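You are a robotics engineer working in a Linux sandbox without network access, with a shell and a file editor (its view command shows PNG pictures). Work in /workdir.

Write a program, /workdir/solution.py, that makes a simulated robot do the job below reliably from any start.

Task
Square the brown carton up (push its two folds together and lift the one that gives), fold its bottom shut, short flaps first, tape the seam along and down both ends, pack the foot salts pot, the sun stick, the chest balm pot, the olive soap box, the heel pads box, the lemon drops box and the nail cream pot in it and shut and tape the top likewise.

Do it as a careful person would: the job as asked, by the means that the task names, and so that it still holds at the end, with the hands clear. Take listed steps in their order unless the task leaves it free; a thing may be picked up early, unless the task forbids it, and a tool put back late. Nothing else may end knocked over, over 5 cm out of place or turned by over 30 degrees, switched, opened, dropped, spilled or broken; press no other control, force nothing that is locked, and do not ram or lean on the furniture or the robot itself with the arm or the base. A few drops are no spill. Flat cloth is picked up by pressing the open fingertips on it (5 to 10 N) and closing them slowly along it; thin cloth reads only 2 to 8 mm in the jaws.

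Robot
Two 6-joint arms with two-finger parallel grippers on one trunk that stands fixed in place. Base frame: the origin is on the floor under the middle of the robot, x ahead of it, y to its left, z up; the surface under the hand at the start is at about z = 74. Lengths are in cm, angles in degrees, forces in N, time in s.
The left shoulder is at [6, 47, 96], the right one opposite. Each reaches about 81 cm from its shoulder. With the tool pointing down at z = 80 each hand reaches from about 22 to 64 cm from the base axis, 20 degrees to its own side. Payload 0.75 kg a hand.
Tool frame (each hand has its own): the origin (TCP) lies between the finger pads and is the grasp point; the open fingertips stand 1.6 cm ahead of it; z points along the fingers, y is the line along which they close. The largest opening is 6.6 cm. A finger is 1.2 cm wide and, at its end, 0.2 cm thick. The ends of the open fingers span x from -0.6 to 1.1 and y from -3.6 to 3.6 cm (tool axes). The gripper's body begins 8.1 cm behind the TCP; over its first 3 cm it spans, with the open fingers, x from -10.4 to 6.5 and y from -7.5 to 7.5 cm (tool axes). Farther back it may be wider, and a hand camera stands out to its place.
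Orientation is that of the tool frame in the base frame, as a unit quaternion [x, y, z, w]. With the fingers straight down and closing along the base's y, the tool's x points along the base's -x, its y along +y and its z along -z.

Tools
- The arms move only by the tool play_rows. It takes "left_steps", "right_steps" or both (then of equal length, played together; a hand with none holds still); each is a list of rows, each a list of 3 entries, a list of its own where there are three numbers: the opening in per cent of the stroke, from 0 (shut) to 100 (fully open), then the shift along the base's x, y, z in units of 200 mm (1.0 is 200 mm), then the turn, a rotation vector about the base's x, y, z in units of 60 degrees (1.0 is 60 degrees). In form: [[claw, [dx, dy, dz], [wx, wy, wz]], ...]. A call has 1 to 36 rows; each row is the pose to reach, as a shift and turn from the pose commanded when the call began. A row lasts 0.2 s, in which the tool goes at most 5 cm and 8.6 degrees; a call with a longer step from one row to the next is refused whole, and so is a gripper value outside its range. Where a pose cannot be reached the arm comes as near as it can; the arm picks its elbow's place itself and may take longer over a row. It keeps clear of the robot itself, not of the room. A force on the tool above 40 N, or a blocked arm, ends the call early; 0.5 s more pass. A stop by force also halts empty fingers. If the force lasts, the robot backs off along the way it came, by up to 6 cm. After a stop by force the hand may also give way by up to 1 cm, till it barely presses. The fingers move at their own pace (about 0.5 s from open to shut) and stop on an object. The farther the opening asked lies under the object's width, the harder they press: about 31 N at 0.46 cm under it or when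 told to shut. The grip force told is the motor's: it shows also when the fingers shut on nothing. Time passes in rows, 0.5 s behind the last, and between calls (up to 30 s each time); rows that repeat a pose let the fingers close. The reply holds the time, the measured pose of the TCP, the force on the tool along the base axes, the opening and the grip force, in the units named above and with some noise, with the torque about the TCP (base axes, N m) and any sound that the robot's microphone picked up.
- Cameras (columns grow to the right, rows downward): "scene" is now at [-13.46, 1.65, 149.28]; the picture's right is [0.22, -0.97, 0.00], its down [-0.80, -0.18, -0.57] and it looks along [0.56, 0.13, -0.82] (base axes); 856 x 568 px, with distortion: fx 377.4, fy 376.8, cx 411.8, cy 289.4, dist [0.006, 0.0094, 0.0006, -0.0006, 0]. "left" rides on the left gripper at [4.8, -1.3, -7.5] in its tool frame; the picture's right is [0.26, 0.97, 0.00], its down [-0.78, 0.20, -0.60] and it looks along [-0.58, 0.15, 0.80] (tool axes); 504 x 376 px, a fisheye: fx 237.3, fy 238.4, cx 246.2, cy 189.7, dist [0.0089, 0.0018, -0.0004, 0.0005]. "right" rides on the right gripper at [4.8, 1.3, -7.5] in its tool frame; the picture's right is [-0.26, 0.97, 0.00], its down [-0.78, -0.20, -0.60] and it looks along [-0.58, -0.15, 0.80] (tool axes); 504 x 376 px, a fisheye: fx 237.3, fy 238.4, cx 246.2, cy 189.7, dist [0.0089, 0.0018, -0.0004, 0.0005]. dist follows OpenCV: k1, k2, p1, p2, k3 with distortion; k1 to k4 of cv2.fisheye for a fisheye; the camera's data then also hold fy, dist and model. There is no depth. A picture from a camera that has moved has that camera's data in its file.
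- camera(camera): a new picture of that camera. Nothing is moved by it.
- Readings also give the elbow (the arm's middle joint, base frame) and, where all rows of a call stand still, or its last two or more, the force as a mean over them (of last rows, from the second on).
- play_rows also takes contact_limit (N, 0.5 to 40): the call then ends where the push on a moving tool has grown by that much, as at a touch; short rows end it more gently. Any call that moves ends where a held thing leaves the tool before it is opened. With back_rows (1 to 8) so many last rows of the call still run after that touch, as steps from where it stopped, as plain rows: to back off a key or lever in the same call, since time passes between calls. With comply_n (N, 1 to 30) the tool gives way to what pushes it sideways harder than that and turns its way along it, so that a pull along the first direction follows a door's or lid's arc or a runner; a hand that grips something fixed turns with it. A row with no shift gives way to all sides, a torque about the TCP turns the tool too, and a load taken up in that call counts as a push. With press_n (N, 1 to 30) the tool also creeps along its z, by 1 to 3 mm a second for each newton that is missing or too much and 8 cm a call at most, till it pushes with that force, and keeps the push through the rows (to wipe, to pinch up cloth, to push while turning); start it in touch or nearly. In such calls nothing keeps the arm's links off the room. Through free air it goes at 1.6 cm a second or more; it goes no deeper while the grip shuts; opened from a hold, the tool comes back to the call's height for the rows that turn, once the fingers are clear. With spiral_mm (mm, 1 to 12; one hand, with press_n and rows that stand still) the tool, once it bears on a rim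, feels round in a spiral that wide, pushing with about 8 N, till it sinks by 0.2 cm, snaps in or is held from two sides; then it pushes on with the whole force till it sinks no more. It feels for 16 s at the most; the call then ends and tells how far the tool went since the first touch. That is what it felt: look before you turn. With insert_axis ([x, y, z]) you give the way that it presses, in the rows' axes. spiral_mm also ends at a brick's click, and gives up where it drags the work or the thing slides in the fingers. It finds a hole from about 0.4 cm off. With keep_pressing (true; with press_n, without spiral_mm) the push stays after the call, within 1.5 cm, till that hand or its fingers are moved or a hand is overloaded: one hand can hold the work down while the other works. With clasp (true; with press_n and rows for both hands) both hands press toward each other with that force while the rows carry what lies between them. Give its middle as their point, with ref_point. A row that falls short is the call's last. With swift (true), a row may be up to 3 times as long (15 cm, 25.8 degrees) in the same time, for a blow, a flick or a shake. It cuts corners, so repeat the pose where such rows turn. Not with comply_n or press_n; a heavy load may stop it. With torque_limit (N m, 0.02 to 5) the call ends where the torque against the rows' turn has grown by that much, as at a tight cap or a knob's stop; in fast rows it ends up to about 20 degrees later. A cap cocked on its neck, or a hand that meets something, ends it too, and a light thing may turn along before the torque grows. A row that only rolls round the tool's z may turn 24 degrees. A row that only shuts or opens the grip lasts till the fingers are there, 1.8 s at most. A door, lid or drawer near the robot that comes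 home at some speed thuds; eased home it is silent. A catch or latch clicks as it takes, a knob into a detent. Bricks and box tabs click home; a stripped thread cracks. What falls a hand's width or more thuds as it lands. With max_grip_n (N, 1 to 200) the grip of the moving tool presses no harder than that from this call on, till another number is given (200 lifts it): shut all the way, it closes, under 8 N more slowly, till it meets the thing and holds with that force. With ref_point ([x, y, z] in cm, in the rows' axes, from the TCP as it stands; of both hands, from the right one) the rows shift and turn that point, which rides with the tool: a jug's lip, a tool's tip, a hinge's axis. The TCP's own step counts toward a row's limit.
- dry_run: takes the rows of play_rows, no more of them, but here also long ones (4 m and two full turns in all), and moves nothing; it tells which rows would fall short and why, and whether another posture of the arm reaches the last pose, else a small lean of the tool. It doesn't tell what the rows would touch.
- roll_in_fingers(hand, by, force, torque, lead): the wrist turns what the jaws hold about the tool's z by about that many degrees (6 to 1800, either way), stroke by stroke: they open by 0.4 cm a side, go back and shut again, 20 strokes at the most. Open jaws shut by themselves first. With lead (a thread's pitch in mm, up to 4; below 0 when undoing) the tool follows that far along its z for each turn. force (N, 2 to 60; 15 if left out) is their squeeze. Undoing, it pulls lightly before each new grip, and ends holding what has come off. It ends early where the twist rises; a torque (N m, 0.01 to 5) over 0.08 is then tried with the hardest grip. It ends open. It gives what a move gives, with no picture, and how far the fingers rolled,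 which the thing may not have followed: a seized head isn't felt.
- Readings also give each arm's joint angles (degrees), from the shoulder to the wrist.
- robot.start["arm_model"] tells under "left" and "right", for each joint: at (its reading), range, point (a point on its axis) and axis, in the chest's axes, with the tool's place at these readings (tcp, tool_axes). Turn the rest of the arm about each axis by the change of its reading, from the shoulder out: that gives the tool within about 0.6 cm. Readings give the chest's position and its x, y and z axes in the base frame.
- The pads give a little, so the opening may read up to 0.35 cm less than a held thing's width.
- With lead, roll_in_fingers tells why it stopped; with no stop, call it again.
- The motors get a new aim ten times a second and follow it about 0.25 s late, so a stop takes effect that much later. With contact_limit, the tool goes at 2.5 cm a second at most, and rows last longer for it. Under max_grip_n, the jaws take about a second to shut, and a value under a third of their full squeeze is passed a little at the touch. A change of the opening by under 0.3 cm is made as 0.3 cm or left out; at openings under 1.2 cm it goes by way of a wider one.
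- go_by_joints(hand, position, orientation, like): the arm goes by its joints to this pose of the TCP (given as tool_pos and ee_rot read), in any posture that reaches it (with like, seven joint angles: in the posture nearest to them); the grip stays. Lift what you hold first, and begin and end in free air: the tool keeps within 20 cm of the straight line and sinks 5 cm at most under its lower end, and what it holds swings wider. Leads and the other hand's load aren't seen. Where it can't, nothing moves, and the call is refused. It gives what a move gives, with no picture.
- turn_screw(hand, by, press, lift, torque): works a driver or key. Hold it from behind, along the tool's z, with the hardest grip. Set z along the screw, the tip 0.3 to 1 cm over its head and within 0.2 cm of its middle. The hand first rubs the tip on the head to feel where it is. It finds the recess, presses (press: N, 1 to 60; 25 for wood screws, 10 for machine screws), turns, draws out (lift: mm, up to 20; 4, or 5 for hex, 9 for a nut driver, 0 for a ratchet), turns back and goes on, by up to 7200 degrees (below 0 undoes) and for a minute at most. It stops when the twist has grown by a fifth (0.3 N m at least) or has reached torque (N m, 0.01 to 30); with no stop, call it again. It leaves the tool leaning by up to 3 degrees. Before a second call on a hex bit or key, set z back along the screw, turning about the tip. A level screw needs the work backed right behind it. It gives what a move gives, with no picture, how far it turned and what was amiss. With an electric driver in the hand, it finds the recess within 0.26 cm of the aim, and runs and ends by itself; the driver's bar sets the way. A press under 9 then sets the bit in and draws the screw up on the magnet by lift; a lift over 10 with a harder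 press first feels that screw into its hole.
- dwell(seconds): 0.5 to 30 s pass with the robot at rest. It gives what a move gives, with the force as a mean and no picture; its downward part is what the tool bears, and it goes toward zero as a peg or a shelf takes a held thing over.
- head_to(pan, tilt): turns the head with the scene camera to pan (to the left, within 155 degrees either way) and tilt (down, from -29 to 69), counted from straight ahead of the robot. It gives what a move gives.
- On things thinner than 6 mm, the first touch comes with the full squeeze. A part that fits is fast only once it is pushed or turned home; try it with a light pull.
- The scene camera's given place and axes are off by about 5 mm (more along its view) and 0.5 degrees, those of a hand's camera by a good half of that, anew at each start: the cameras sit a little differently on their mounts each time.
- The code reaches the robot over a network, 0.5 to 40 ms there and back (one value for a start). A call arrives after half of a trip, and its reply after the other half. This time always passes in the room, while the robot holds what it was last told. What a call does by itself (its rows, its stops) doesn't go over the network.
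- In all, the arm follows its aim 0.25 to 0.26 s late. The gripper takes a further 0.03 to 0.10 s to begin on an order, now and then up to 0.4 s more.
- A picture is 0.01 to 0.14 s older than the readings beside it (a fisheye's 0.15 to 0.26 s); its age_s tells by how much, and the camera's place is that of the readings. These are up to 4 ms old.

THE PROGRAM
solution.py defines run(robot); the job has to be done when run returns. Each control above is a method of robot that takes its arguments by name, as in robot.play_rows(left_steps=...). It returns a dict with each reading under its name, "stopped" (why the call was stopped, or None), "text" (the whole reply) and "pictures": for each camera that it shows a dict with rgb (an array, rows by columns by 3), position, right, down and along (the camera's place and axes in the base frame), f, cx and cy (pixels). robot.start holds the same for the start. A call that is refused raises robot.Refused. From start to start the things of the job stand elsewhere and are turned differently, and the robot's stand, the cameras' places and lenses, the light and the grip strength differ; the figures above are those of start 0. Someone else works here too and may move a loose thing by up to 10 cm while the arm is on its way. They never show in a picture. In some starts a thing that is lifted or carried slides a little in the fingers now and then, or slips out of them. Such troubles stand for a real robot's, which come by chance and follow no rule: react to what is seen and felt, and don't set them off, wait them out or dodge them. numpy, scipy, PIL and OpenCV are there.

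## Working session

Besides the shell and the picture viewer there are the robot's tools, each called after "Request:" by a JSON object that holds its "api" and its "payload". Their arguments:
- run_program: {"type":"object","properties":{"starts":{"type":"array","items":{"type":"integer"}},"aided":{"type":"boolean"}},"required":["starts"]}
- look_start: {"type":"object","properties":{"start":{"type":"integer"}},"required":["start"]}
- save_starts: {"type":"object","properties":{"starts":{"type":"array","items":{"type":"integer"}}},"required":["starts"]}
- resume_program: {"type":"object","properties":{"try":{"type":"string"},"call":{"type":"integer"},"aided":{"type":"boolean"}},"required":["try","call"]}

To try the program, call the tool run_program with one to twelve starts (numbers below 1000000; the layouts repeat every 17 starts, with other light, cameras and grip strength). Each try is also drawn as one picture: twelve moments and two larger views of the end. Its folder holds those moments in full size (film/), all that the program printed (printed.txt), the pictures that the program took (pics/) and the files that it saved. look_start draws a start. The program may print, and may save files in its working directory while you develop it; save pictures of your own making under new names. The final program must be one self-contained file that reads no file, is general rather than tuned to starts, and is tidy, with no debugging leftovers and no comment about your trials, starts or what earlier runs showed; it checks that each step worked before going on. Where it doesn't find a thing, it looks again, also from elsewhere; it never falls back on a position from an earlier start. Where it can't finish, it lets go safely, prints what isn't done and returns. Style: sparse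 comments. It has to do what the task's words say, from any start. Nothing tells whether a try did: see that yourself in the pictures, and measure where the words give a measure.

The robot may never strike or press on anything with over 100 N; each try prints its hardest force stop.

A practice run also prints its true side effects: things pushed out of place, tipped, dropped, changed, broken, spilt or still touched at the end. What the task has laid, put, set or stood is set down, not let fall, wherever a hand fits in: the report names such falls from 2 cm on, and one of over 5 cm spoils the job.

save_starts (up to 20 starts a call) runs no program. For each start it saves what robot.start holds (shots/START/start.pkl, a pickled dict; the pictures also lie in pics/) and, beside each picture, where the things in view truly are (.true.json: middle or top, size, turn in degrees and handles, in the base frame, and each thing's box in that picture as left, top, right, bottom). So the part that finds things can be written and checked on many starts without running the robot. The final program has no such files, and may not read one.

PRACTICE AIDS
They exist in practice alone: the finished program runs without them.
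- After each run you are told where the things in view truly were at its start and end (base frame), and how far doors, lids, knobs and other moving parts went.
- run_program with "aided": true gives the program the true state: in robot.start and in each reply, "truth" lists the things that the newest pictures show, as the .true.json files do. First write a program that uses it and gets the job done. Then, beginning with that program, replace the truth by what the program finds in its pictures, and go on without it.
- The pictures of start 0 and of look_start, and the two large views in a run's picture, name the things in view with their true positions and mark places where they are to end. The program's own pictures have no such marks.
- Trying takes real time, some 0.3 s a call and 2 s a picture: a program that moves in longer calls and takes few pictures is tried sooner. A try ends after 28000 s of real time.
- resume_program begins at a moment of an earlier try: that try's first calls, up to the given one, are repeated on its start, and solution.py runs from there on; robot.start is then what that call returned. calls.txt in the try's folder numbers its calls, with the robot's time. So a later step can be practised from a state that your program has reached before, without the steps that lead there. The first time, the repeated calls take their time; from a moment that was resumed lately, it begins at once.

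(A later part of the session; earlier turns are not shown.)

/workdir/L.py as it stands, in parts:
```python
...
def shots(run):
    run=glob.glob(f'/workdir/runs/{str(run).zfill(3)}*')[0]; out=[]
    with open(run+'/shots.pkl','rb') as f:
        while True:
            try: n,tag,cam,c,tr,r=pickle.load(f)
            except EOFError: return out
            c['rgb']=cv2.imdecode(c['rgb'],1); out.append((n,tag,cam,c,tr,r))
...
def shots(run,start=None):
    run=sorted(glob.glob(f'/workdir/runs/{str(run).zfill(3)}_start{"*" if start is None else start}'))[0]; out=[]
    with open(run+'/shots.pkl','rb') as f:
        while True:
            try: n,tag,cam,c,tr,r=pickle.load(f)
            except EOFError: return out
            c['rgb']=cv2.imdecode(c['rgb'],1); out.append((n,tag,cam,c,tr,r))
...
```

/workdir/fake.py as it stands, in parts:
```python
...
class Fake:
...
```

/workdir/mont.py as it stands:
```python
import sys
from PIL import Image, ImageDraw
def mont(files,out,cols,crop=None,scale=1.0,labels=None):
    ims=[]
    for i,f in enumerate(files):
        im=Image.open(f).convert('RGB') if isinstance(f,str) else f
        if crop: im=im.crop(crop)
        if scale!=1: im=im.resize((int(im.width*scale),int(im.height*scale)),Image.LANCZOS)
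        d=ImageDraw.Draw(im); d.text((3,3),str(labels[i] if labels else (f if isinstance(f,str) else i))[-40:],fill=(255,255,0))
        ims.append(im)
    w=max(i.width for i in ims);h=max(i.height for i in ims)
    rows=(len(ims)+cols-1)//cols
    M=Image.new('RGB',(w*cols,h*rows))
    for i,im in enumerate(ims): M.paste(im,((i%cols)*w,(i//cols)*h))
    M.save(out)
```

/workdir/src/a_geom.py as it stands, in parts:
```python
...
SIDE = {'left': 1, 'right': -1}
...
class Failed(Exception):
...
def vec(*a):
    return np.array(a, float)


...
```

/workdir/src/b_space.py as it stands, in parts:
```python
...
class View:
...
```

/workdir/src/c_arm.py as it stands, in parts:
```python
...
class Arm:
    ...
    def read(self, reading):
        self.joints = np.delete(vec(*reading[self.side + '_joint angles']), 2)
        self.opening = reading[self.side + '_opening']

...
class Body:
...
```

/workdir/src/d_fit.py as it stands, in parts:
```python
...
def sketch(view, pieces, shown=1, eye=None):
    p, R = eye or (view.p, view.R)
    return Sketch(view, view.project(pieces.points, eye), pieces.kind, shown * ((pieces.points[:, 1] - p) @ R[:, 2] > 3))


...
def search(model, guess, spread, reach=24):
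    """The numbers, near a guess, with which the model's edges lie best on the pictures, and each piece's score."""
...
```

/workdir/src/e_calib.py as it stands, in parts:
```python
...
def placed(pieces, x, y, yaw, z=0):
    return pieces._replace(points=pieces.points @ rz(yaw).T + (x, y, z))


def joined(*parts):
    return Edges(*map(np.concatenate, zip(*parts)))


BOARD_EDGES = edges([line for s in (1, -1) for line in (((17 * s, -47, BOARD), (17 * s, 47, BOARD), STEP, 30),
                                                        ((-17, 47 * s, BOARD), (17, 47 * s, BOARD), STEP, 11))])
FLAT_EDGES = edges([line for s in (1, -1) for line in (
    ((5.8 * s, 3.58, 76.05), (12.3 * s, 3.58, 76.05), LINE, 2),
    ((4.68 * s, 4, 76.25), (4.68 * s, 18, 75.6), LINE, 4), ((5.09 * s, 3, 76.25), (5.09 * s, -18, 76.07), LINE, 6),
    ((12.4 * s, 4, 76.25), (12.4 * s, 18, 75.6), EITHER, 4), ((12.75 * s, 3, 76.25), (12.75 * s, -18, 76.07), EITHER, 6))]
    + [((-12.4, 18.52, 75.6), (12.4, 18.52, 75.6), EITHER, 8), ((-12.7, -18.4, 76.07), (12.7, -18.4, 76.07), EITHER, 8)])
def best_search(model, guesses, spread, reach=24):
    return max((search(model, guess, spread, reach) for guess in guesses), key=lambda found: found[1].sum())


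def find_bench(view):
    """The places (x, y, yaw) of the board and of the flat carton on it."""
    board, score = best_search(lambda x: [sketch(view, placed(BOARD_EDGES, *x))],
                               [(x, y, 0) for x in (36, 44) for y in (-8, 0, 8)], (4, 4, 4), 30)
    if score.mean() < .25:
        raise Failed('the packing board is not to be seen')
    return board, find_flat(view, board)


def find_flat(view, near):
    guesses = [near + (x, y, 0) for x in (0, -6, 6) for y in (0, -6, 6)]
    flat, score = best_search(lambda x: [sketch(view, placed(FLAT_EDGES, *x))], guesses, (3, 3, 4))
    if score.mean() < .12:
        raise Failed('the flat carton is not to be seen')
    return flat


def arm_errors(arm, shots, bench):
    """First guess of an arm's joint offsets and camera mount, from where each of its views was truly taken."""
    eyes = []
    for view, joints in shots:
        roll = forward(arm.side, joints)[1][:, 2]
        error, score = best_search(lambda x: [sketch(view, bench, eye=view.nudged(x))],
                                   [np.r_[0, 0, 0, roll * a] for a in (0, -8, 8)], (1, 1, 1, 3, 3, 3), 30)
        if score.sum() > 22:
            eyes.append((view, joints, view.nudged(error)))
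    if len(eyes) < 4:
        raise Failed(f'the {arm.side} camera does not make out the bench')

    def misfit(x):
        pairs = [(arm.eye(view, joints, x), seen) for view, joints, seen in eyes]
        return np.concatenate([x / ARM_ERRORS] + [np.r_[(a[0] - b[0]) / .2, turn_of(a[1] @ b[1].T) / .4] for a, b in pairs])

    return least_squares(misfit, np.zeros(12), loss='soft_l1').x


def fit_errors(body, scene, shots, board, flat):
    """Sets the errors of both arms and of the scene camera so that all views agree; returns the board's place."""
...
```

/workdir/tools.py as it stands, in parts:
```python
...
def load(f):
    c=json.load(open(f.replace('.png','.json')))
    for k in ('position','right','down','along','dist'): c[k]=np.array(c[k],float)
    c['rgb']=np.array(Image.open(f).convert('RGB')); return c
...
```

Request:
{"api": "run_program", "payload": {"starts": [0,2,7,9,10,13,16,3], "aided": true}}

```text
start 0: the program ran to its end; ended at 100 s after 76 calls; force stops 0; side effects: none; picture: runs/063_start0/film.png
truly, at the start (base frame, cm): brown carton middle [42.1, 3.8, 75.1], turned -90.0 degrees; foot salts pot middle [58.0, 31.0, 78.6], turned 7.0 degrees; brown carton inside top [37.6, 3.8, 82.7], turned -90.0 degrees; sun stick middle [66.0, -32.1, 75.7], turned -95.0 degrees; chest balm pot middle [47.1, 28.7, 77.0], turned 162.0 degrees; olive soap box middle [39.6, 19.2, 78.6], turned -70.0 degrees; heel pads box middle [57.5, -9.6, 78.4], turned -106.0 degrees; lemon drops box middle [42.0, -31.5, 77.9], turned 17.0 degrees; nail cream pot middle [34.1, 29.8, 77.4], turned 127.0 degrees; brown carton back bottom flap middle [33.2, -11.2, 76.0], turned to 0.0 degrees (shut 90.0, open 0.0); brown carton back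 wall middle [42.1, -11.2, 76.0], turned to 178.0 degrees (shut 90.0, open 0.0); packing board middle [42.1, -3.7, 74.4], turned -90.0 degrees; brown carton front bottom flap middle [33.2, 3.8, 75.1], turned to 0.0 degrees (shut 90.0, open 0.0); brown carton left bottom flap middle [33.6, 7.3, 75.7], turned to 0.0 degrees (shut 90.0, open 0.0); brown carton back top flap middle [50.9, -11.2, 76.0], turned to 0.0 degrees (shut 90.0, open 0.0); brown carton left wall middle [42.1, 7.3, 75.7], turned to 2.0 degrees (shut 90.0, open 0.0)
truly, at the end (base frame, cm): brown carton middle [42.1, 3.8, 75.1], turned -90.0 degrees; foot salts pot middle [58.0, 31.0, 78.6], turned 7.0 degrees; brown carton inside top [37.6, 3.8, 82.7], turned -90.0 degrees; sun stick middle [66.0, -32.1, 75.7], turned -95.0 degrees; chest balm pot middle [47.1, 28.7, 77.0], turned 162.0 degrees; olive soap box middle [39.6, 19.2, 78.6], turned -70.0 degrees; heel pads box middle [57.5, -9.6, 78.4], turned -106.0 degrees; lemon drops box middle [42.0, -31.5, 77.9], turned 17.0 degrees; nail cream pot middle [34.1, 29.8, 77.4], turned 127.0 degrees; red tape gun middle [43.4, -42.7, 77.8], turned 0.0 degrees; brown carton right bottom flap middle [33.6, -14.7, 75.3], turned to -0.0 degrees (shut 90.0, open 0.0); brown carton right wall middle [42.1, -14.8, 75.3], turned to 2.0 degrees (shut 90.0, open 0.0); brown carton back bottom flap middle [33.2, -11.2, 76.0], turned to 0.0 degrees (shut 90.0, open 0.0); brown carton back wall middle [42.1, -11.2, 76.0], turned to 178.0 degrees (shut 90.0, open 0.0)
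truly, parts that move: brown carton back bottom flap turns from 90 (shut) to 0 (open) degrees: 0 at the start, 0 to 0 on the way, 0 at the end; brown carton back wall turns from 90 (shut) to 0 (open) degrees: 178 at the start, 178 to 178 on the way, 178 at the end; brown carton front bottom flap turns from 90 (shut) to 0 (open) degrees: 0 at the start, 0 to 0 on the way, 0 at the end; brown carton left bottom flap turns from 90 (shut) to 0 (open) degrees: 0 at the start, 0 to 0 on the way, 0 at the end; brown carton back top flap turns from 90 (shut) to 0 (open) degrees: 0 at the start, 0 to 0 on the way, 0 at the end; brown carton left wall turns from 90 (shut) to 0 (open) degrees: 2 at the start, 2 to 2 on the way, 2 at the end; brown carton left top flap turns from 90 (shut) to 0 (open) degrees: 0 at the start, 0 to 0 on the way, 0 at the end; brown carton front top flap turns from 90 (shut) to 0 (open) degrees: 0 at the start, 0 to 0 on the way, 0 at the end
[42.63 -3.69 -0.23] [42.63 -3.8  -0.14] [ 0.75 -0.1  -0.18  0.06 -0.38 -0.37]
[-0.75 -0.03 -0.01  1.67 -1.2  -1.53] [-0.04 -0.13  0.16 -0.4  -0.24  0.02]
[-0.39 -0.14 -0.47  1.64 -1.25  2.72] [ 0.19 -0.39  0.24 -0.02  0.1   0.04]

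start 2: the program ran to its end; ended at 102 s after 76 calls; force stops 0; side effects: none; picture: runs/063_start2/film.png
truly, at the start (base frame, cm): foot salts pot middle [58.5, 2.2, 77.9], turned 83.0 degrees; brown carton inside top [33.0, 1.0, 82.7], turned -90.0 degrees; sun stick middle [53.9, -34.2, 78.8], turned -14.0 degrees; chest balm pot middle [51.5, 26.4, 77.0], turned 97.0 degrees; olive soap box middle [30.3, 26.1, 78.6], turned 143.0 degrees; heel pads box middle [57.8, -24.8, 77.2], turned -108.0 degrees; lemon drops box middle [27.2, -32.7, 77.9], turned -98.0 degrees; nail cream pot middle [37.4, 28.8, 77.4], turned -21.0 degrees; brown carton back wall middle [37.5, -14.0, 76.0], turned to 178.0 degrees (shut 90.0, open 0.0); brown carton back bottom flap middle [28.6, -14.0, 76.0], turned to 0.0 degrees (shut 90.0, open 0.0); packing board middle [37.5, -6.5, 74.4], turned -90.0 degrees; brown carton back top flap middle [46.4, -14.0, 76.0], turned to 0.0 degrees (shut 90.0, open 0.0); brown carton front bottom flap middle [28.6, 1.0, 75.1], turned to 0.0 degrees (shut 90.0, open 0.0); brown carton left wall middle [37.5, 4.5, 75.7], turned to 2.0 degrees (shut 90.0, open 0.0); brown carton left bottom flap middle [29.0, 4.5, 75.7], turned to 0.0 degrees (shut 90.0, open 0.0); brown carton front top flap middle [46.4, 1.0, 75.1], turned to 0.0 degrees (shut 90.0, open 0.0)
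truly, at the end (base frame, cm): brown carton middle [37.5, 1.0, 75.1], turned -90.0 degrees; foot salts pot middle [58.5, 2.2, 77.9], turned 83.0 degrees; brown carton inside top [33.0, 1.0, 82.7], turned -90.0 degrees; sun stick middle [53.9, -34.2, 78.8], turned -14.0 degrees; chest balm pot middle [51.5, 26.4, 77.0], turned 97.0 degrees; olive soap box middle [30.3, 26.1, 78.6], turned 143.0 degrees; heel pads box middle [57.8, -24.8, 77.2], turned -108.0 degrees; lemon drops box middle [27.2, -32.7, 77.9], turned -98.0 degrees; nail cream pot middle [37.4, 28.8, 77.4], turned -21.0 degrees; red tape gun middle [38.9, -45.5, 77.8], turned 0.0 degrees; brown carton right bottom flap middle [29.0, -17.5, 75.3], turned to -0.0 degrees (shut 90.0, open 0.0); brown carton right wall middle [37.5, -17.5, 75.3], turned to 2.0 degrees (shut 90.0, open 0.0); brown carton back bottom flap middle [28.6, -14.0, 76.0], turned to 0.0 degrees (shut 90.0, open 0.0); brown carton back wall middle [37.5, -14.0, 76.0], turned to 178.0 degrees (shut 90.0, open 0.0); brown carton back top flap middle [46.4, -14.0, 76.0], turned to 0.0 degrees (shut 90.0, open 0.0)
truly, parts that move: brown carton back wall turns from 90 (shut) to 0 (open) degrees: 178 at the start, 178 to 178 on the way, 178 at the end; brown carton back bottom flap turns from 90 (shut) to 0 (open) degrees: 0 at the start, 0 to 0 on the way, 0 at the end; brown carton back top flap turns from 90 (shut) to 0 (open) degrees: 0 at the start, 0 to 0 on the way, 0 at the end; brown carton front bottom flap turns from 90 (shut) to 0 (open) degrees: 0 at the start, 0 to 0 on the way, 0 at the end; brown carton left wall turns from 90 (shut) to 0 (open) degrees: 2 at the start, 2 to 2 on the way, 2 at the end; brown carton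 left bottom flap turns from 90 (shut) to 0 (open) degrees: 0 at the start, 0 to 0 on the way, 0 at the end; brown carton front top flap turns from 90 (shut) to 0 (open) degrees: 0 at the start, 0 to 0 on the way, 0 at the end; brown carton left top flap turns from 90 (shut) to 0 (open) degrees: 0 at the start, 0 to 0 on the way, 0 at the end
[42.58 -6.76 -1.78] [37.1  -6.45  0.62] [-0.4   0.6   0.49 -0.54  0.22  0.15]
[-0.98 -0.26  0.52  1.49  2.23 -1.24] [ 0.04  0.04 -0.23  0.02 -0.05 -0.  ]
[ 0.74  1.75 -1.32 -2.93 -0.5  -3.52] [ 0.28  0.82 -0.35  0.06 -0.41 -0.07]

start 7: the program ran to its end; ended at 102 s after 76 calls; force stops 0; side effects: none; picture: runs/063_start7/film.png
truly, at the start (base frame, cm): foot salts pot middle [47.0, 15.7, 78.6], turned 97.0 degrees; brown carton inside top [35.9, 0.4, 82.7], turned -88.0 degrees; sun stick middle [70.4, -29.2, 77.9], turned 131.0 degrees; chest balm pot middle [48.6, 28.5, 77.0], turned 85.0 degrees; olive soap box middle [33.9, 24.2, 78.6], turned -146.0 degrees; heel pads box middle [47.6, -27.4, 78.4], turned -174.0 degrees; lemon drops box middle [32.7, -30.1, 77.9], turned 178.0 degrees; nail cream pot middle [41.8, 26.6, 77.4], turned -167.0 degrees; brown carton left bottom flap middle [31.8, 3.8, 75.7], turned to 0.0 degrees (shut 90.0, open 0.0); brown carton left wall middle [40.3, 4.1, 75.7], turned to 2.0 degrees (shut 90.0, open 0.0); brown carton front bottom flap middle [31.5, 0.3, 75.1], turned to 0.0 degrees (shut 90.0, open 0.0); brown carton left top flap middle [48.8, 4.4, 75.7], turned to 0.0 degrees (shut 90.0, open 0.0); brown carton back bottom flap middle [32.0, -14.7, 76.0], turned to 0.0 degrees (shut 90.0, open 0.0); brown carton front top flap middle [49.3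, 0.9, 75.1], turned to 0.0 degrees (shut 90.0, open 0.0); packing board middle [40.7, -6.9, 74.4], turned -88.0 degrees; brown carton back wall middle [40.9, -14.4, 76.0], turned to 178.0 degrees (shut 90.0, open 0.0)
truly, at the end (base frame, cm): brown carton middle [40.4, 0.6, 75.1], turned -88.0 degrees; foot salts pot middle [47.0, 15.7, 78.6], turned 97.0 degrees; brown carton inside top [35.9, 0.4, 82.7], turned -88.0 degrees; sun stick middle [70.4, -29.2, 77.9], turned 131.0 degrees; chest balm pot middle [48.6, 28.5, 77.0], turned 85.0 degrees; olive soap box middle [33.9, 24.2, 78.6], turned -146.0 degrees; heel pads box middle [47.6, -27.4, 78.4], turned -174.0 degrees; lemon drops box middle [32.7, -30.1, 77.9], turned 178.0 degrees; nail cream pot middle [41.8, 26.6, 77.4], turned -167.0 degrees; red tape gun middle [43.4, -45.8, 77.8], turned 2.0 degrees; brown carton right bottom flap middle [32.6, -18.2, 75.3], turned to -0.0 degrees (shut 90.0, open 0.0); brown carton back bottom flap middle [32.0, -14.7, 76.0], turned to 0.0 degrees (shut 90.0, open 0.0); brown carton back wall middle [40.9, -14.4, 76.0], turned to 178.0 degrees (shut 90.0, open 0.0)
truly, parts that move: brown carton left bottom flap turns from 90 (shut) to 0 (open) degrees: 0 at the start, 0 to 0 on the way, 0 at the end; brown carton left wall turns from 90 (shut) to 0 (open) degrees: 2 at the start, 2 to 2 on the way, 2 at the end; brown carton front bottom flap turns from 90 (shut) to 0 (open) degrees: 0 at the start, 0 to 0 on the way, 0 at the end; brown carton left top flap turns from 90 (shut) to 0 (open) degrees: 0 at the start, 0 to 0 on the way, 0 at the end; brown carton back bottom flap turns from 90 (shut) to 0 (open) degrees: 0 at the start, 0 to 0 on the way, 0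 at the end; brown carton front top flap turns from 90 (shut) to 0 (open) degrees: 0 at the start, 0 to 0 on the way, 0 at the end; brown carton back wall turns from 90 (shut) to 0 (open) degrees: 178 at the start, 178 to 178 on the way, 178 at the end; brown carton back top flap turns from 90 (shut) to 0 (open) degrees: 0 at the start, 0 to 0 on the way, 0 at the end
[40.75 -7.09  1.81] [40.79 -7.35  1.85] [ 0.68 -0.28  0.65  0.19 -0.25  0.17]
[ 0.35 -0.   -0.29  0.41 -0.91 -0.65] [ 0.01  0.26  0.05 -0.05 -0.06 -0.02]
[ 0.88  0.41 -0.19 -4.67  0.54  2.96] [ 0.19 -0.1  -0.26  0.08 -0.02  0.02]

start 9: the program ran to its end; ended at 99 s after 76 calls; force stops 0; side effects: none; picture: runs/063_start9/film.png
truly, at the start (base frame, cm): foot salts pot middle [65.2, 18.2, 76.2], turned -88.0 degrees; brown carton inside top [37.9, 2.1, 82.7], turned -89.0 degrees; sun stick middle [66.9, -30.4, 75.8], turned -87.0 degrees; chest balm pot middle [59.3, 0.0, 77.0], turned -126.0 degrees; olive soap box middle [35.3, 18.3, 78.6], turned 94.0 degrees; heel pads box middle [48.5, -30.9, 78.4], turned -76.0 degrees; lemon drops box middle [40.1, -29.5, 77.9], turned -6.0 degrees; nail cream pot middle [30.6, 30.1, 77.4], turned -136.0 degrees; brown carton back bottom flap middle [33.7, -13.0, 76.0], turned to 0.0 degrees (shut 90.0, open 0.0); brown carton back wall middle [42.6, -12.8, 76.0], turned to 178.0 degrees (shut 90.0, open 0.0); brown carton left bottom flap middle [33.9, 5.5, 75.7], turned to 0.0 degrees (shut 90.0, open 0.0); packing board middle [42.5, -5.3, 74.4], turned -89.0 degrees; brown carton front bottom flap middle [33.5, 2.0, 75.1], turned to 0.0 degrees (shut 90.0, open 0.0); brown carton left wall middle [42.3, 5.7, 75.7],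 turned to 2.0 degrees (shut 90.0, open 0.0); brown carton back top flap middle [51.5, -12.7, 76.0], turned to 0.0 degrees (shut 90.0, open 0.0); brown carton left top flap middle [50.8, 5.8, 75.7], turned to 0.0 degrees (shut 90.0, open 0.0)
truly, at the end (base frame, cm): brown carton middle [42.4, 2.2, 75.1], turned -89.0 degrees; foot salts pot middle [65.2, 18.2, 76.2], turned -88.0 degrees; brown carton inside top [37.9, 2.1, 82.7], turned -89.0 degrees; sun stick middle [66.9, -30.4, 75.8], turned -87.0 degrees; chest balm pot middle [59.3, 0.0, 77.0], turned -126.0 degrees; olive soap box middle [35.3, 18.3, 78.6], turned 94.0 degrees; heel pads box middle [48.5, -30.9, 78.4], turned -76.0 degrees; lemon drops box middle [40.1, -29.5, 77.9], turned -6.0 degrees; nail cream pot middle [30.6, 30.1, 77.4], turned -136.0 degrees; red tape gun middle [44.5, -44.3, 77.8], turned 1.0 degrees; brown carton right bottom flap middle [34.2, -16.5, 75.3], turned to -0.0 degrees (shut 90.0, open 0.0); brown carton back bottom flap middle [33.7, -13.0, 76.0], turned to 0.0 degrees (shut 90.0, open 0.0); brown carton back wall middle [42.6, -12.8, 76.0], turned to 178.0 degrees (shut 90.0, open 0.0)
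truly, parts that move: brown carton back bottom flap turns from 90 (shut) to 0 (open) degrees: 0 at the start, 0 to 0 on the way, 0 at the end; brown carton back wall turns from 90 (shut) to 0 (open) degrees: 178 at the start, 178 to 178 on the way, 178 at the end; brown carton left bottom flap turns from 90 (shut) to 0 (open) degrees: 0 at the start, 0 to 0 on the way, 0 at the end; brown carton front bottom flap turns from 90 (shut) to 0 (open) degrees: 0 at the start, 0 to 0 on the way, 0 at the end; brown carton left wall turns from 90 (shut) to 0 (open) degrees: 2 at the start, 2 to 2 on the way, 2 at the end; brown carton back top flap turns from 90 (shut) to 0 (open) degrees: 0 at the start, 0 to 0 on the way, 0 at the end; brown carton left top flap turns from 90 (shut) to 0 (open) degrees: 0 at the start, 0 to 0 on the way, 0 at the end; brown carton front top flap turns from 90 (shut) to 0 (open) degrees: 0 at the start, 0 to 0 on the way, 0 at the end
[42.84 -5.76  0.13] [42.85 -5.86  0.17] [ 0.29 -0.13  0.51  0.03  0.37 -1.01]
[ 1.53 -0.07 -0.15 -1.97 -2.93 -2.68] [-0.07 -0.16 -0.03 -0.25  0.05  0.03]
[-0.7   0.29 -0.75 -0.56  1.82 -0.1 ] [ 0.58  0.37 -0.46 -0.12 -0.01 -0.02]

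start 10: the program ran to its end; ended at 101 s after 76 calls; force stops 0; side effects: none; picture: runs/063_start10/film.png
truly, at the start (base frame, cm): foot salts pot middle [70.1, 21.8, 77.7], turned 72.0 degrees; brown carton inside top [36.7, 8.5, 82.7], turned -89.0 degrees; sun stick middle [51.7, -22.4, 78.8], turned -165.0 degrees; chest balm pot middle [47.2, 36.0, 77.0], turned 31.0 degrees; olive soap box middle [34.9, 35.7, 78.6], turned -119.0 degrees; heel pads box middle [61.7, -5.1, 76.3], turned -89.0 degrees; lemon drops box middle [29.6, -26.9, 77.9], turned 7.0 degrees; nail cream pot middle [39.9, 23.8, 77.4], turned -113.0 degrees; brown carton back bottom flap middle [32.6, -6.6, 76.0], turned to 0.0 degrees (shut 90.0, open 0.0); brown carton back wall middle [41.5, -6.4, 76.0], turned to 178.0 degrees (shut 90.0, open 0.0); packing board middle [41.3, 1.1, 74.4], turned -89.0 degrees; brown carton front bottom flap middle [32.2, 8.4, 75.1], turned to 0.0 degrees (shut 90.0, open 0.0); brown carton back top flap middle [50.4, -6.2, 76.0], turned to 0.0 degrees (shut 90.0, open 0.0); brown carton left bottom flap middle [32.5, 11.9, 75.7], turned to 0.0 degrees (shut 90.0, open 0.0); brown carton left wall middle [41.0, 12.1, 75.7], turned to 2.0 degrees (shut 90.0, open 0.0); brown carton front top flap middle [50.0, 8.8, 75.1], turned to 0.0 degrees (shut 90.0, open 0.0)
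truly, at the end (base frame, cm): brown carton middle [41.1, 8.6, 75.1], turned -89.0 degrees; foot salts pot middle [70.1, 21.8, 77.7], turned 72.0 degrees; brown carton inside top [36.7, 8.5, 82.7], turned -89.0 degrees; sun stick middle [51.7, -22.4, 78.8], turned -165.0 degrees; chest balm pot middle [47.2, 36.0, 77.0], turned 31.0 degrees; olive soap box middle [34.9, 35.7, 78.6], turned -119.0 degrees; heel pads box middle [61.7, -5.1, 76.3], turned -89.0 degrees; lemon drops box middle [29.6, -26.9, 77.9], turned 7.0 degrees; nail cream pot middle [39.9, 23.8, 77.4], turned -113.0 degrees; red tape gun middle [43.6, -37.8, 77.8], turned 1.0 degrees; brown carton left bottom flap middle [32.5, 11.9, 75.7], turned to 0.0 degrees (shut 90.0, open 0.0); brown carton left wall middle [41.0, 12.1, 75.7], turned to 2.0 degrees (shut 90.0, open 0.0); brown carton right bottom flap middle [33.1, -10.1, 75.3], turned to -0.0 degrees (shut 90.0, open 0.0)
truly, parts that move: brown carton back bottom flap turns from 90 (shut) to 0 (open) degrees: 0 at the start, 0 to 0 on the way, 0 at the end; brown carton back wall turns from 90 (shut) to 0 (open) degrees: 178 at the start, 178 to 178 on the way, 178 at the end; brown carton front bottom flap turns from 90 (shut) to 0 (open) degrees: 0 at the start, 0 to 0 on the way, 0 at the end; brown carton back top flap turns from 90 (shut) to 0 (open) degrees: 0 at the start, 0 to 0 on the way, 0 at the end; brown carton left bottom flap turns from 90 (shut) to 0 (open) degrees: 0 at the start, 0 to 0 on the way, 0 at the end; brown carton left wall turns from 90 (shut) to 0 (open) degrees: 2 at the start, 2 to 2 on the way, 2 at the end; brown carton front top flap turns from 90 (shut) to 0 (open) degrees: 0 at the start, 0 to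 0 on the way, 0 at the end; brown carton left top flap turns from 90 (shut) to 0 (open) degrees: 0 at the start, 0 to 0 on the way, 0 at the end
[42.02  1.46  1.92] [42.01  1.4   2.04] [ 0.64 -0.3  -0.2  -0.25  0.29  0.63]
[-0.54 -0.1  -0.    0.16 -0.73 -2.64] [-0.3   0.03  0.46 -0.02 -0.14  0.02]
[ 1.61  0.51 -0.94 -2.49 -2.45  1.11] [-0.7  -0.34  0.48 -0.21 -0.29  0.02]

start 13: the program ran to its end; ended at 100 s after 76 calls; force stops 0; side effects: none; picture: runs/063_start13/film.png
truly, at the start (base frame, cm): foot salts pot middle [48.1, 21.2, 78.6], turned -136.0 degrees; brown carton inside top [32.7, 5.1, 82.7], turned -90.0 degrees; sun stick middle [57.5, -7.2, 76.8], turned -108.0 degrees; chest balm pot middle [47.1, 31.7, 77.0], turned -175.0 degrees; olive soap box middle [39.3, 19.7, 78.6], turned 123.0 degrees; heel pads box middle [68.1, -26.4, 77.5], turned -40.0 degrees; lemon drops box middle [30.7, -26.7, 77.9], turned -137.0 degrees; nail cream pot middle [27.2, 28.2, 77.4], turned 122.0 degrees; brown carton back wall middle [37.0, -9.9, 76.0], turned to 178.0 degrees (shut 90.0, open 0.0); brown carton back bottom flap middle [28.1, -9.8, 76.0], turned to 0.0 degrees (shut 90.0, open 0.0); packing board middle [37.1, -2.4, 74.4], turned -90.0 degrees; brown carton left wall middle [37.2, 8.6, 75.7], turned to 2.0 degrees (shut 90.0, open 0.0); brown carton back top flap middle [45.9, -9.9, 76.0], turned to 0.0 degrees (shut 90.0, open 0.0); brown carton left top flap middle [45.7, 8.6, 75.7], turned to 0.0 degrees (shut 90.0, open 0.0); brown carton left bottom flap middle [28.7, 8.7, 75.7], turned to 0.0 degrees (shut 90.0, open 0.0); brown carton front bottom flap middle [28.3, 5.2, 75.1], turned to 0.0 degrees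 (shut 90.0, open 0.0)
truly, at the end (base frame, cm): brown carton middle [37.1, 5.1, 75.1], turned -90.0 degrees; foot salts pot middle [48.1, 21.2, 78.6], turned -136.0 degrees; brown carton inside top [32.7, 5.1, 82.7], turned -90.0 degrees; sun stick middle [57.5, -7.2, 76.8], turned -108.0 degrees; chest balm pot middle [47.1, 31.7, 77.0], turned -175.0 degrees; olive soap box middle [39.3, 19.7, 78.6], turned 123.0 degrees; heel pads box middle [68.1, -26.4, 77.5], turned -40.0 degrees; lemon drops box middle [30.7, -26.7, 77.9], turned -137.0 degrees; nail cream pot middle [27.2, 28.2, 77.4], turned 122.0 degrees; red tape gun middle [38.1, -41.4, 77.8], turned 0.0 degrees; brown carton right bottom flap middle [28.5, -13.3, 75.3], turned to -0.0 degrees (shut 90.0, open 0.0); brown carton right wall middle [37.0, -13.4, 75.3], turned to 2.0 degrees (shut 90.0, open 0.0)
truly, parts that move: brown carton back wall turns from 90 (shut) to 0 (open) degrees: 178 at the start, 178 to 178 on the way, 178 at the end; brown carton back bottom flap turns from 90 (shut) to 0 (open) degrees: 0 at the start, 0 to 0 on the way, 0 at the end; brown carton left wall turns from 90 (shut) to 0 (open) degrees: 2 at the start, 2 to 2 on the way, 2 at the end; brown carton back top flap turns from 90 (shut) to 0 (open) degrees: 0 at the start, 0 to 0 on the way, 0 at the end; brown carton left top flap turns from 90 (shut) to 0 (open) degrees: 0 at the start, 0 to 0 on the way, 0 at the end; brown carton left bottom flap turns from 90 (shut) to 0 (open) degrees: 0 at the start, 0 to 0 on the way, 0 at the end; brown carton front bottom flap turns from 90 (shut) to 0 (open) degrees: 0 at the start, 0 to 0 on the way, 0 at the end; brown carton front top flap turns from 90 (shut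) to 0 (open) degrees: 0 at the start, 0 to 0 on the way, 0 at the end
[37.55 -1.93  0.51] [37.53 -1.82  0.63] [-0.    0.33  0.39  0.05  0.13  0.39]
[-1.25 -0.23  0.25  0.18  1.29 -1.38] [ 0.   -0.13 -0.23 -0.09  0.19  0.01]
[ 0.24 -0.06 -0.22  2.04 -2.62 -0.81] [-0.25 -0.13  0.02  0.27  0.08  0.01]

start 16: the program ran to its end; ended at 98 s after 76 calls; force stops 0; side effects: none; picture: runs/063_start16/film.png
truly, at the start (base frame, cm): foot salts pot middle [64.9, 20.9, 76.2], turned 83.0 degrees; brown carton inside top [38.0, 1.0, 82.7], turned -90.0 degrees; sun stick middle [65.3, -14.8, 75.7], turned -92.0 degrees; chest balm pot middle [59.3, -4.7, 77.0], turned -84.0 degrees; olive soap box middle [44.5, 25.8, 78.6], turned -173.0 degrees; heel pads box middle [53.6, -30.3, 78.4], turned 52.0 degrees; lemon drops box middle [30.8, -34.2, 77.9], turned 11.0 degrees; nail cream pot middle [35.2, 22.0, 77.4], turned 6.0 degrees; brown carton back wall middle [42.5, -14.0, 76.0], turned to 178.0 degrees (shut 90.0, open 0.0); brown carton back bottom flap middle [33.6, -14.0, 76.0], turned to 0.0 degrees (shut 90.0, open 0.0); brown carton back top flap middle [51.4, -14.0, 76.0], turned to 0.0 degrees (shut 90.0, open 0.0); packing board middle [42.5, -6.5, 74.4], turned -90.0 degrees; brown carton front bottom flap middle [33.6, 1.0, 75.1], turned to 0.0 degrees (shut 90.0, open 0.0); brown carton left bottom flap middle [34.0, 4.5, 75.7], turned to 0.0 degrees (shut 90.0, open 0.0); brown carton left wall middle [42.5, 4.5, 75.7], turned to 2.0 degrees (shut 90.0, open 0.0); brown carton front top flap middle [51.4, 1.0, 75.1], turned to 0.0 degrees (shut 90.0, open 0.0)
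truly, at the end (base frame, cm): brown carton middle [42.5, 1.0, 75.1], turned -90.0 degrees; foot salts pot middle [64.9, 20.9, 76.2], turned 83.0 degrees; brown carton inside top [38.0, 1.0, 82.7], turned -90.0 degrees; sun stick middle [65.3, -14.8, 75.7], turned -92.0 degrees; chest balm pot middle [59.3, -4.7, 77.0], turned -84.0 degrees; olive soap box middle [44.5, 25.8, 78.6], turned -173.0 degrees; heel pads box middle [53.6, -30.3, 78.4], turned 52.0 degrees; lemon drops box middle [30.8, -34.2, 77.9], turned 11.0 degrees; nail cream pot middle [35.2, 22.0, 77.4], turned 6.0 degrees; red tape gun middle [43.9, -45.5, 77.8], turned 0.0 degrees; brown carton right bottom flap middle [34.0, -17.5, 75.3], turned to -0.0 degrees (shut 90.0, open 0.0); brown carton back bottom flap middle [33.6, -14.0, 76.0], turned to 0.0 degrees (shut 90.0, open 0.0); brown carton back wall middle [42.5, -14.0, 76.0], turned to 178.0 degrees (shut 90.0, open 0.0)
truly, parts that move: brown carton back wall turns from 90 (shut) to 0 (open) degrees: 178 at the start, 178 to 178 on the way, 178 at the end; brown carton back bottom flap turns from 90 (shut) to 0 (open) degrees: 0 at the start, 0 to 0 on the way, 0 at the end; brown carton back top flap turns from 90 (shut) to 0 (open) degrees: 0 at the start, 0 to 0 on the way, 0 at the end; brown carton front bottom flap turns from 90 (shut) to 0 (open) degrees: 0 at the start, 0 to 0 on the way, 0 at the end; brown carton left bottom flap turns from 90 (shut) to 0 (open) degrees: 0 at the start, 0 to 0 on the way, 0 at the end; brown carton left wall turns from 90 (shut) to 0 (open) degrees: 2 at the start, 2 to 2 on the way, 2 at the end; brown carton front top flap turns from 90 (shut) to 0 (open) degrees: 0 at the start, 0 to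 0 on the way, 0 at the end; brown carton right bottom flap turns from 90 (shut) to 0 (open) degrees: -0 at the start, -0 to -0 on the way, -0 at the end
[42.6  -6.61  0.04] [42.61 -6.74  0.11] [ 0.12 -0.7   0.07 -0.16  0.1   0.29]
[-0.69  0.22 -0.64  1.97  0.57  1.01] [-0.03  0.1   0.37 -0.17 -0.04 -0.01]
[ 0.71  0.16  0.04 -2.78 -0.35  3.12] [-0.11  0.05 -0.03 -0.09 -0.14  0.  ]

start 3: the program ran to its end; ended at 100 s after 76 calls; force stops 0; side effects: none; picture: runs/063_start3/film.png
truly, at the start (base frame, cm): foot salts pot middle [63.8, 16.5, 77.7], turned -75.0 degrees; brown carton inside top [36.1, 1.3, 82.7], turned -88.0 degrees; sun stick middle [45.9, -31.3, 78.8], turned -70.0 degrees; chest balm pot middle [45.6, 22.1, 77.0], turned -33.0 degrees; olive soap box middle [37.2, 29.0, 78.6], turned -160.0 degrees; heel pads box middle [58.2, -21.8, 78.4], turned 118.0 degrees; lemon drops box middle [31.8, -27.7, 77.9], turned 34.0 degrees; nail cream pot middle [31.4, 22.3, 77.4], turned 12.0 degrees; brown carton back bottom flap middle [32.2, -13.8, 76.0], turned to 0.0 degrees (shut 90.0, open 0.0); brown carton back wall middle [41.1, -13.5, 76.0], turned to 178.0 degrees (shut 90.0, open 0.0); packing board middle [40.8, -6.1, 74.4], turned -88.0 degrees; brown carton front bottom flap middle [31.7, 1.2, 75.1], turned to 0.0 degrees (shut 90.0, open 0.0); brown carton back top flap middle [50.0, -13.3, 76.0], turned to 0.0 degrees (shut 90.0, open 0.0); brown carton left bottom flap middle [32.0, 4.7, 75.7], turned to 0.0 degrees (shut 90.0, open 0.0); brown carton left wall middle [40.5, 4.9, 75.7], turned to 2.0 degrees (shut 90.0, open 0.0); brown carton front top flap middle [49.5, 1.7, 75.1], turned to 0.0 degrees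 (shut 90.0, open 0.0)
truly, at the end (base frame, cm): brown carton middle [40.6, 1.4, 75.1], turned -88.0 degrees; foot salts pot middle [63.8, 16.5, 77.7], turned -75.0 degrees; brown carton inside top [36.1, 1.3, 82.7], turned -88.0 degrees; sun stick middle [45.9, -31.3, 78.8], turned -70.0 degrees; chest balm pot middle [45.6, 22.1, 77.0], turned -33.0 degrees; olive soap box middle [37.2, 29.0, 78.6], turned -160.0 degrees; heel pads box middle [58.2, -21.8, 78.4], turned 118.0 degrees; lemon drops box middle [31.8, -27.7, 77.9], turned 34.0 degrees; nail cream pot middle [31.4, 22.3, 77.4], turned 12.0 degrees; red tape gun middle [43.4, -45.0, 77.8], turned 2.0 degrees; brown carton right wall middle [41.2, -17.1, 75.3], turned to 2.0 degrees (shut 90.0, open 0.0); brown carton back bottom flap middle [32.2, -13.8, 76.0], turned to 0.0 degrees (shut 90.0, open 0.0); brown carton back wall middle [41.1, -13.5, 76.0], turned to 178.0 degrees (shut 90.0, open 0.0)
truly, parts that move: brown carton back bottom flap turns from 90 (shut) to 0 (open) degrees: 0 at the start, 0 to 0 on the way, 0 at the end; brown carton back wall turns from 90 (shut) to 0 (open) degrees: 178 at the start, 178 to 178 on the way, 178 at the end; brown carton front bottom flap turns from 90 (shut) to 0 (open) degrees: 0 at the start, 0 to 0 on the way, 0 at the end; brown carton back top flap turns from 90 (shut) to 0 (open) degrees: 0 at the start, 0 to 0 on the way, 0 at the end; brown carton left bottom flap turns from 90 (shut) to 0 (open) degrees: 0 at the start, 0 to 0 on the way, 0 at the end; brown carton left wall turns from 90 (shut) to 0 (open) degrees: 2 at the start, 2 to 2 on the way, 2 at the end; brown carton front top flap turns from 90 (shut) to 0 (open) degrees: 0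 at the start, 0 to 0 on the way, 0 at the end; brown carton left top flap turns from 90 (shut) to 0 (open) degrees: 0 at the start, 0 to 0 on the way, 0 at the end
[40.71 -5.9   2.12] [40.72 -5.99  2.21] [-0.33 -0.45  0.17 -0.43  0.56  0.81]
[-0.43 -0.28  0.29  0.45  1.23  8.91] [ 0.6   0.09 -0.69 -0.17 -0.15 -0.04]
[ 0.57 -0.23  0.3  -0.78 -0.51 -0.24] [ 0.43  0.41 -0.71  0.09 -0.04 -0.03]
```

```bash
cd /workdir && python - <<'E'
s=open('/workdir/src/e_calib.py').read()
a=s.index('def find_bench'); b=s.index('def arm_errors')
s=s[:a]+'''def find_bench(view):
    """The places (x, y, yaw) of the board and of the flat carton on it."""
    def in_sight(pieces):
        return [sketch(view, pieces, pieces.points[:, 1, 0] > 23.5)]

    both = joined(BOARD_EDGES, FLAT_EDGES)
    guesses = [(x, y, 0) for x in (35, 39, 43) for y in (-7, -2, 3)]
    near = best_search(lambda x: in_sight(placed(both, *x)), guesses, (3, 3, 3))[0]
    board, score = search(lambda x: in_sight(placed(BOARD_EDGES, *x)), near, (1, 1, 1), 10)
    if score.mean() < .2:
        raise Failed('the packing board is not to be seen')
    return board, find_flat(view, board)


def find_flat(view, near):
    guesses = [near + (x, y, 0) for x in (0, -6, 6) for y in (0, -6, 6)]
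    flat, score = best_search(lambda x: [sketch(view, placed(FLAT_EDGES, *x))], guesses, (3, 3, 4))
    if score.mean() < .12:
        raise Failed('the flat carton is not to be seen')
    return flat


'''+s[b:]
open('/workdir/src/e_calib.py','w').write(s)
E
cat > c6.py <<'E'
from fake import *
import time,json
def truth(st):
    T={}
    for f in glob.glob(f'shots/{st%17}/pics/*.true.json'):
        for t in json.load(open(f))['things']: T[t['name']]=t
    return T
if __name__=='__main__':
  for st in (0,2,3,7,9,10,13,16):
    S=shots(63,st); scene=View(S[0][3]); t=time.time(); board,flat=find_bench(scene); b=Body(Fake()); b0=board,flat
    sh={h:[(View(s[3]),np.delete(vec(*s[5][h+'_joint angles']),2)) for s in S[1:15] if s[2]==h] for h in SIDE}
    board,flat=fit_errors(b,scene,sh,board,flat); T=truth(st)['packing board']
    print(st,*b0,board,flat,T['centre'],T['yaw']+90,round(time.time()-t,1),b.left.offset,b.right.offset)
    pickle.dump((board,flat,b.head,{h:(a.offset,a.mount) for h,a in b.arms.items()}),open(f'runs/063_start{st}/cal.pkl','wb'))
E
python c6.py; python -c "
from L import *
ims=[]
for st in (2,7,9,13):
    S=shots(63,st); ims+=[Image.fromarray(S[0][3]['rgb'][170:390,230:640]).resize((504,270),Image.LANCZOS)]+[Image.fromarray(S[i][3]['rgb'][:270]) for i in (16,18,19)]
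mont(ims,'v/a.png',4)"
```

```text
0 [41.28 -3.38  0.16] [41.29 -3.39  0.71] [42.63 -3.69 -0.23] [42.62 -3.8  -0.14] [42.1, -3.7, 74.4] 0.0 2.8 [-0.75 -0.03 -0.01  1.67 -1.2  -1.53] [-0.39 -0.14 -0.48  1.64 -1.25  2.72]
2 [37.58 -6.35 -0.29] [37.55 -6.49 -0.07] [37.04 -6.42  0.63] [37.06 -6.45  0.83] [37.5, -6.5, 74.4] 0.0 2.9 [-0.97 -0.13  0.49  1.56  2.29 -1.09] [ 3.09  0.24  0.13 -7.64 -0.44  1.74]
3 [41.93 -5.49  0.88] [41.86 -5.68  1.77] [40.71 -5.91  2.12] [40.72 -5.99  2.2 ] [40.8, -6.1, 74.4] 2.0 2.8 [-0.43 -0.28  0.29  0.45  1.22  8.91] [ 0.57 -0.23  0.3  -0.78 -0.51 -0.24]
7 [38.9  -6.86  1.92] [39.2  -7.43  2.21] [40.75 -7.09  1.81] [40.79 -7.36  1.85] [40.7, -6.9, 74.4] 2.0 2.9 [ 0.35 -0.   -0.29  0.41 -0.91 -0.65] [ 0.88  0.41 -0.19 -4.67  0.54  2.96]
9 [43.07 -4.71  1.21] [43.01 -4.76  1.6 ] [42.84 -5.76  0.13] [42.85 -5.86  0.18] [42.5, -5.3, 74.4] 1.0 2.8 [ 1.53 -0.07 -0.15 -1.97 -2.93 -2.67] [-0.7   0.29 -0.75 -0.57  1.82 -0.11]
10 [42.05  1.69  1.04] [42.07  1.46  1.42] [42.03  1.47  1.92] [42.01  1.4   2.04] [41.3, 1.1, 74.4] 1.0 2.9 [-0.55 -0.11 -0.    0.16 -0.73 -2.64] [ 1.61  0.51 -0.94 -2.49 -2.46  1.11]
13 [37.51 -2.65  0.36] [37.45 -2.62  0.49] [37.55 -1.94  0.51] [37.53 -1.82  0.63] [37.1, -2.4, 74.4] 0.0 2.9 [-1.25 -0.23  0.25  0.18  1.29 -1.38] [ 0.24 -0.06 -0.22  2.04 -2.62 -0.81]
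16 [42.59 -5.93 -0.45] [42.57 -6.03  0.11] [42.59 -6.61  0.04] [42.61 -6.74  0.11] [42.5, -6.5, 74.4] 0.0 2.8 [-0.69  0.22 -0.64  1.97  0.57  1.01] [ 0.72  0.16  0.04 -2.78 -0.35  3.12]
```

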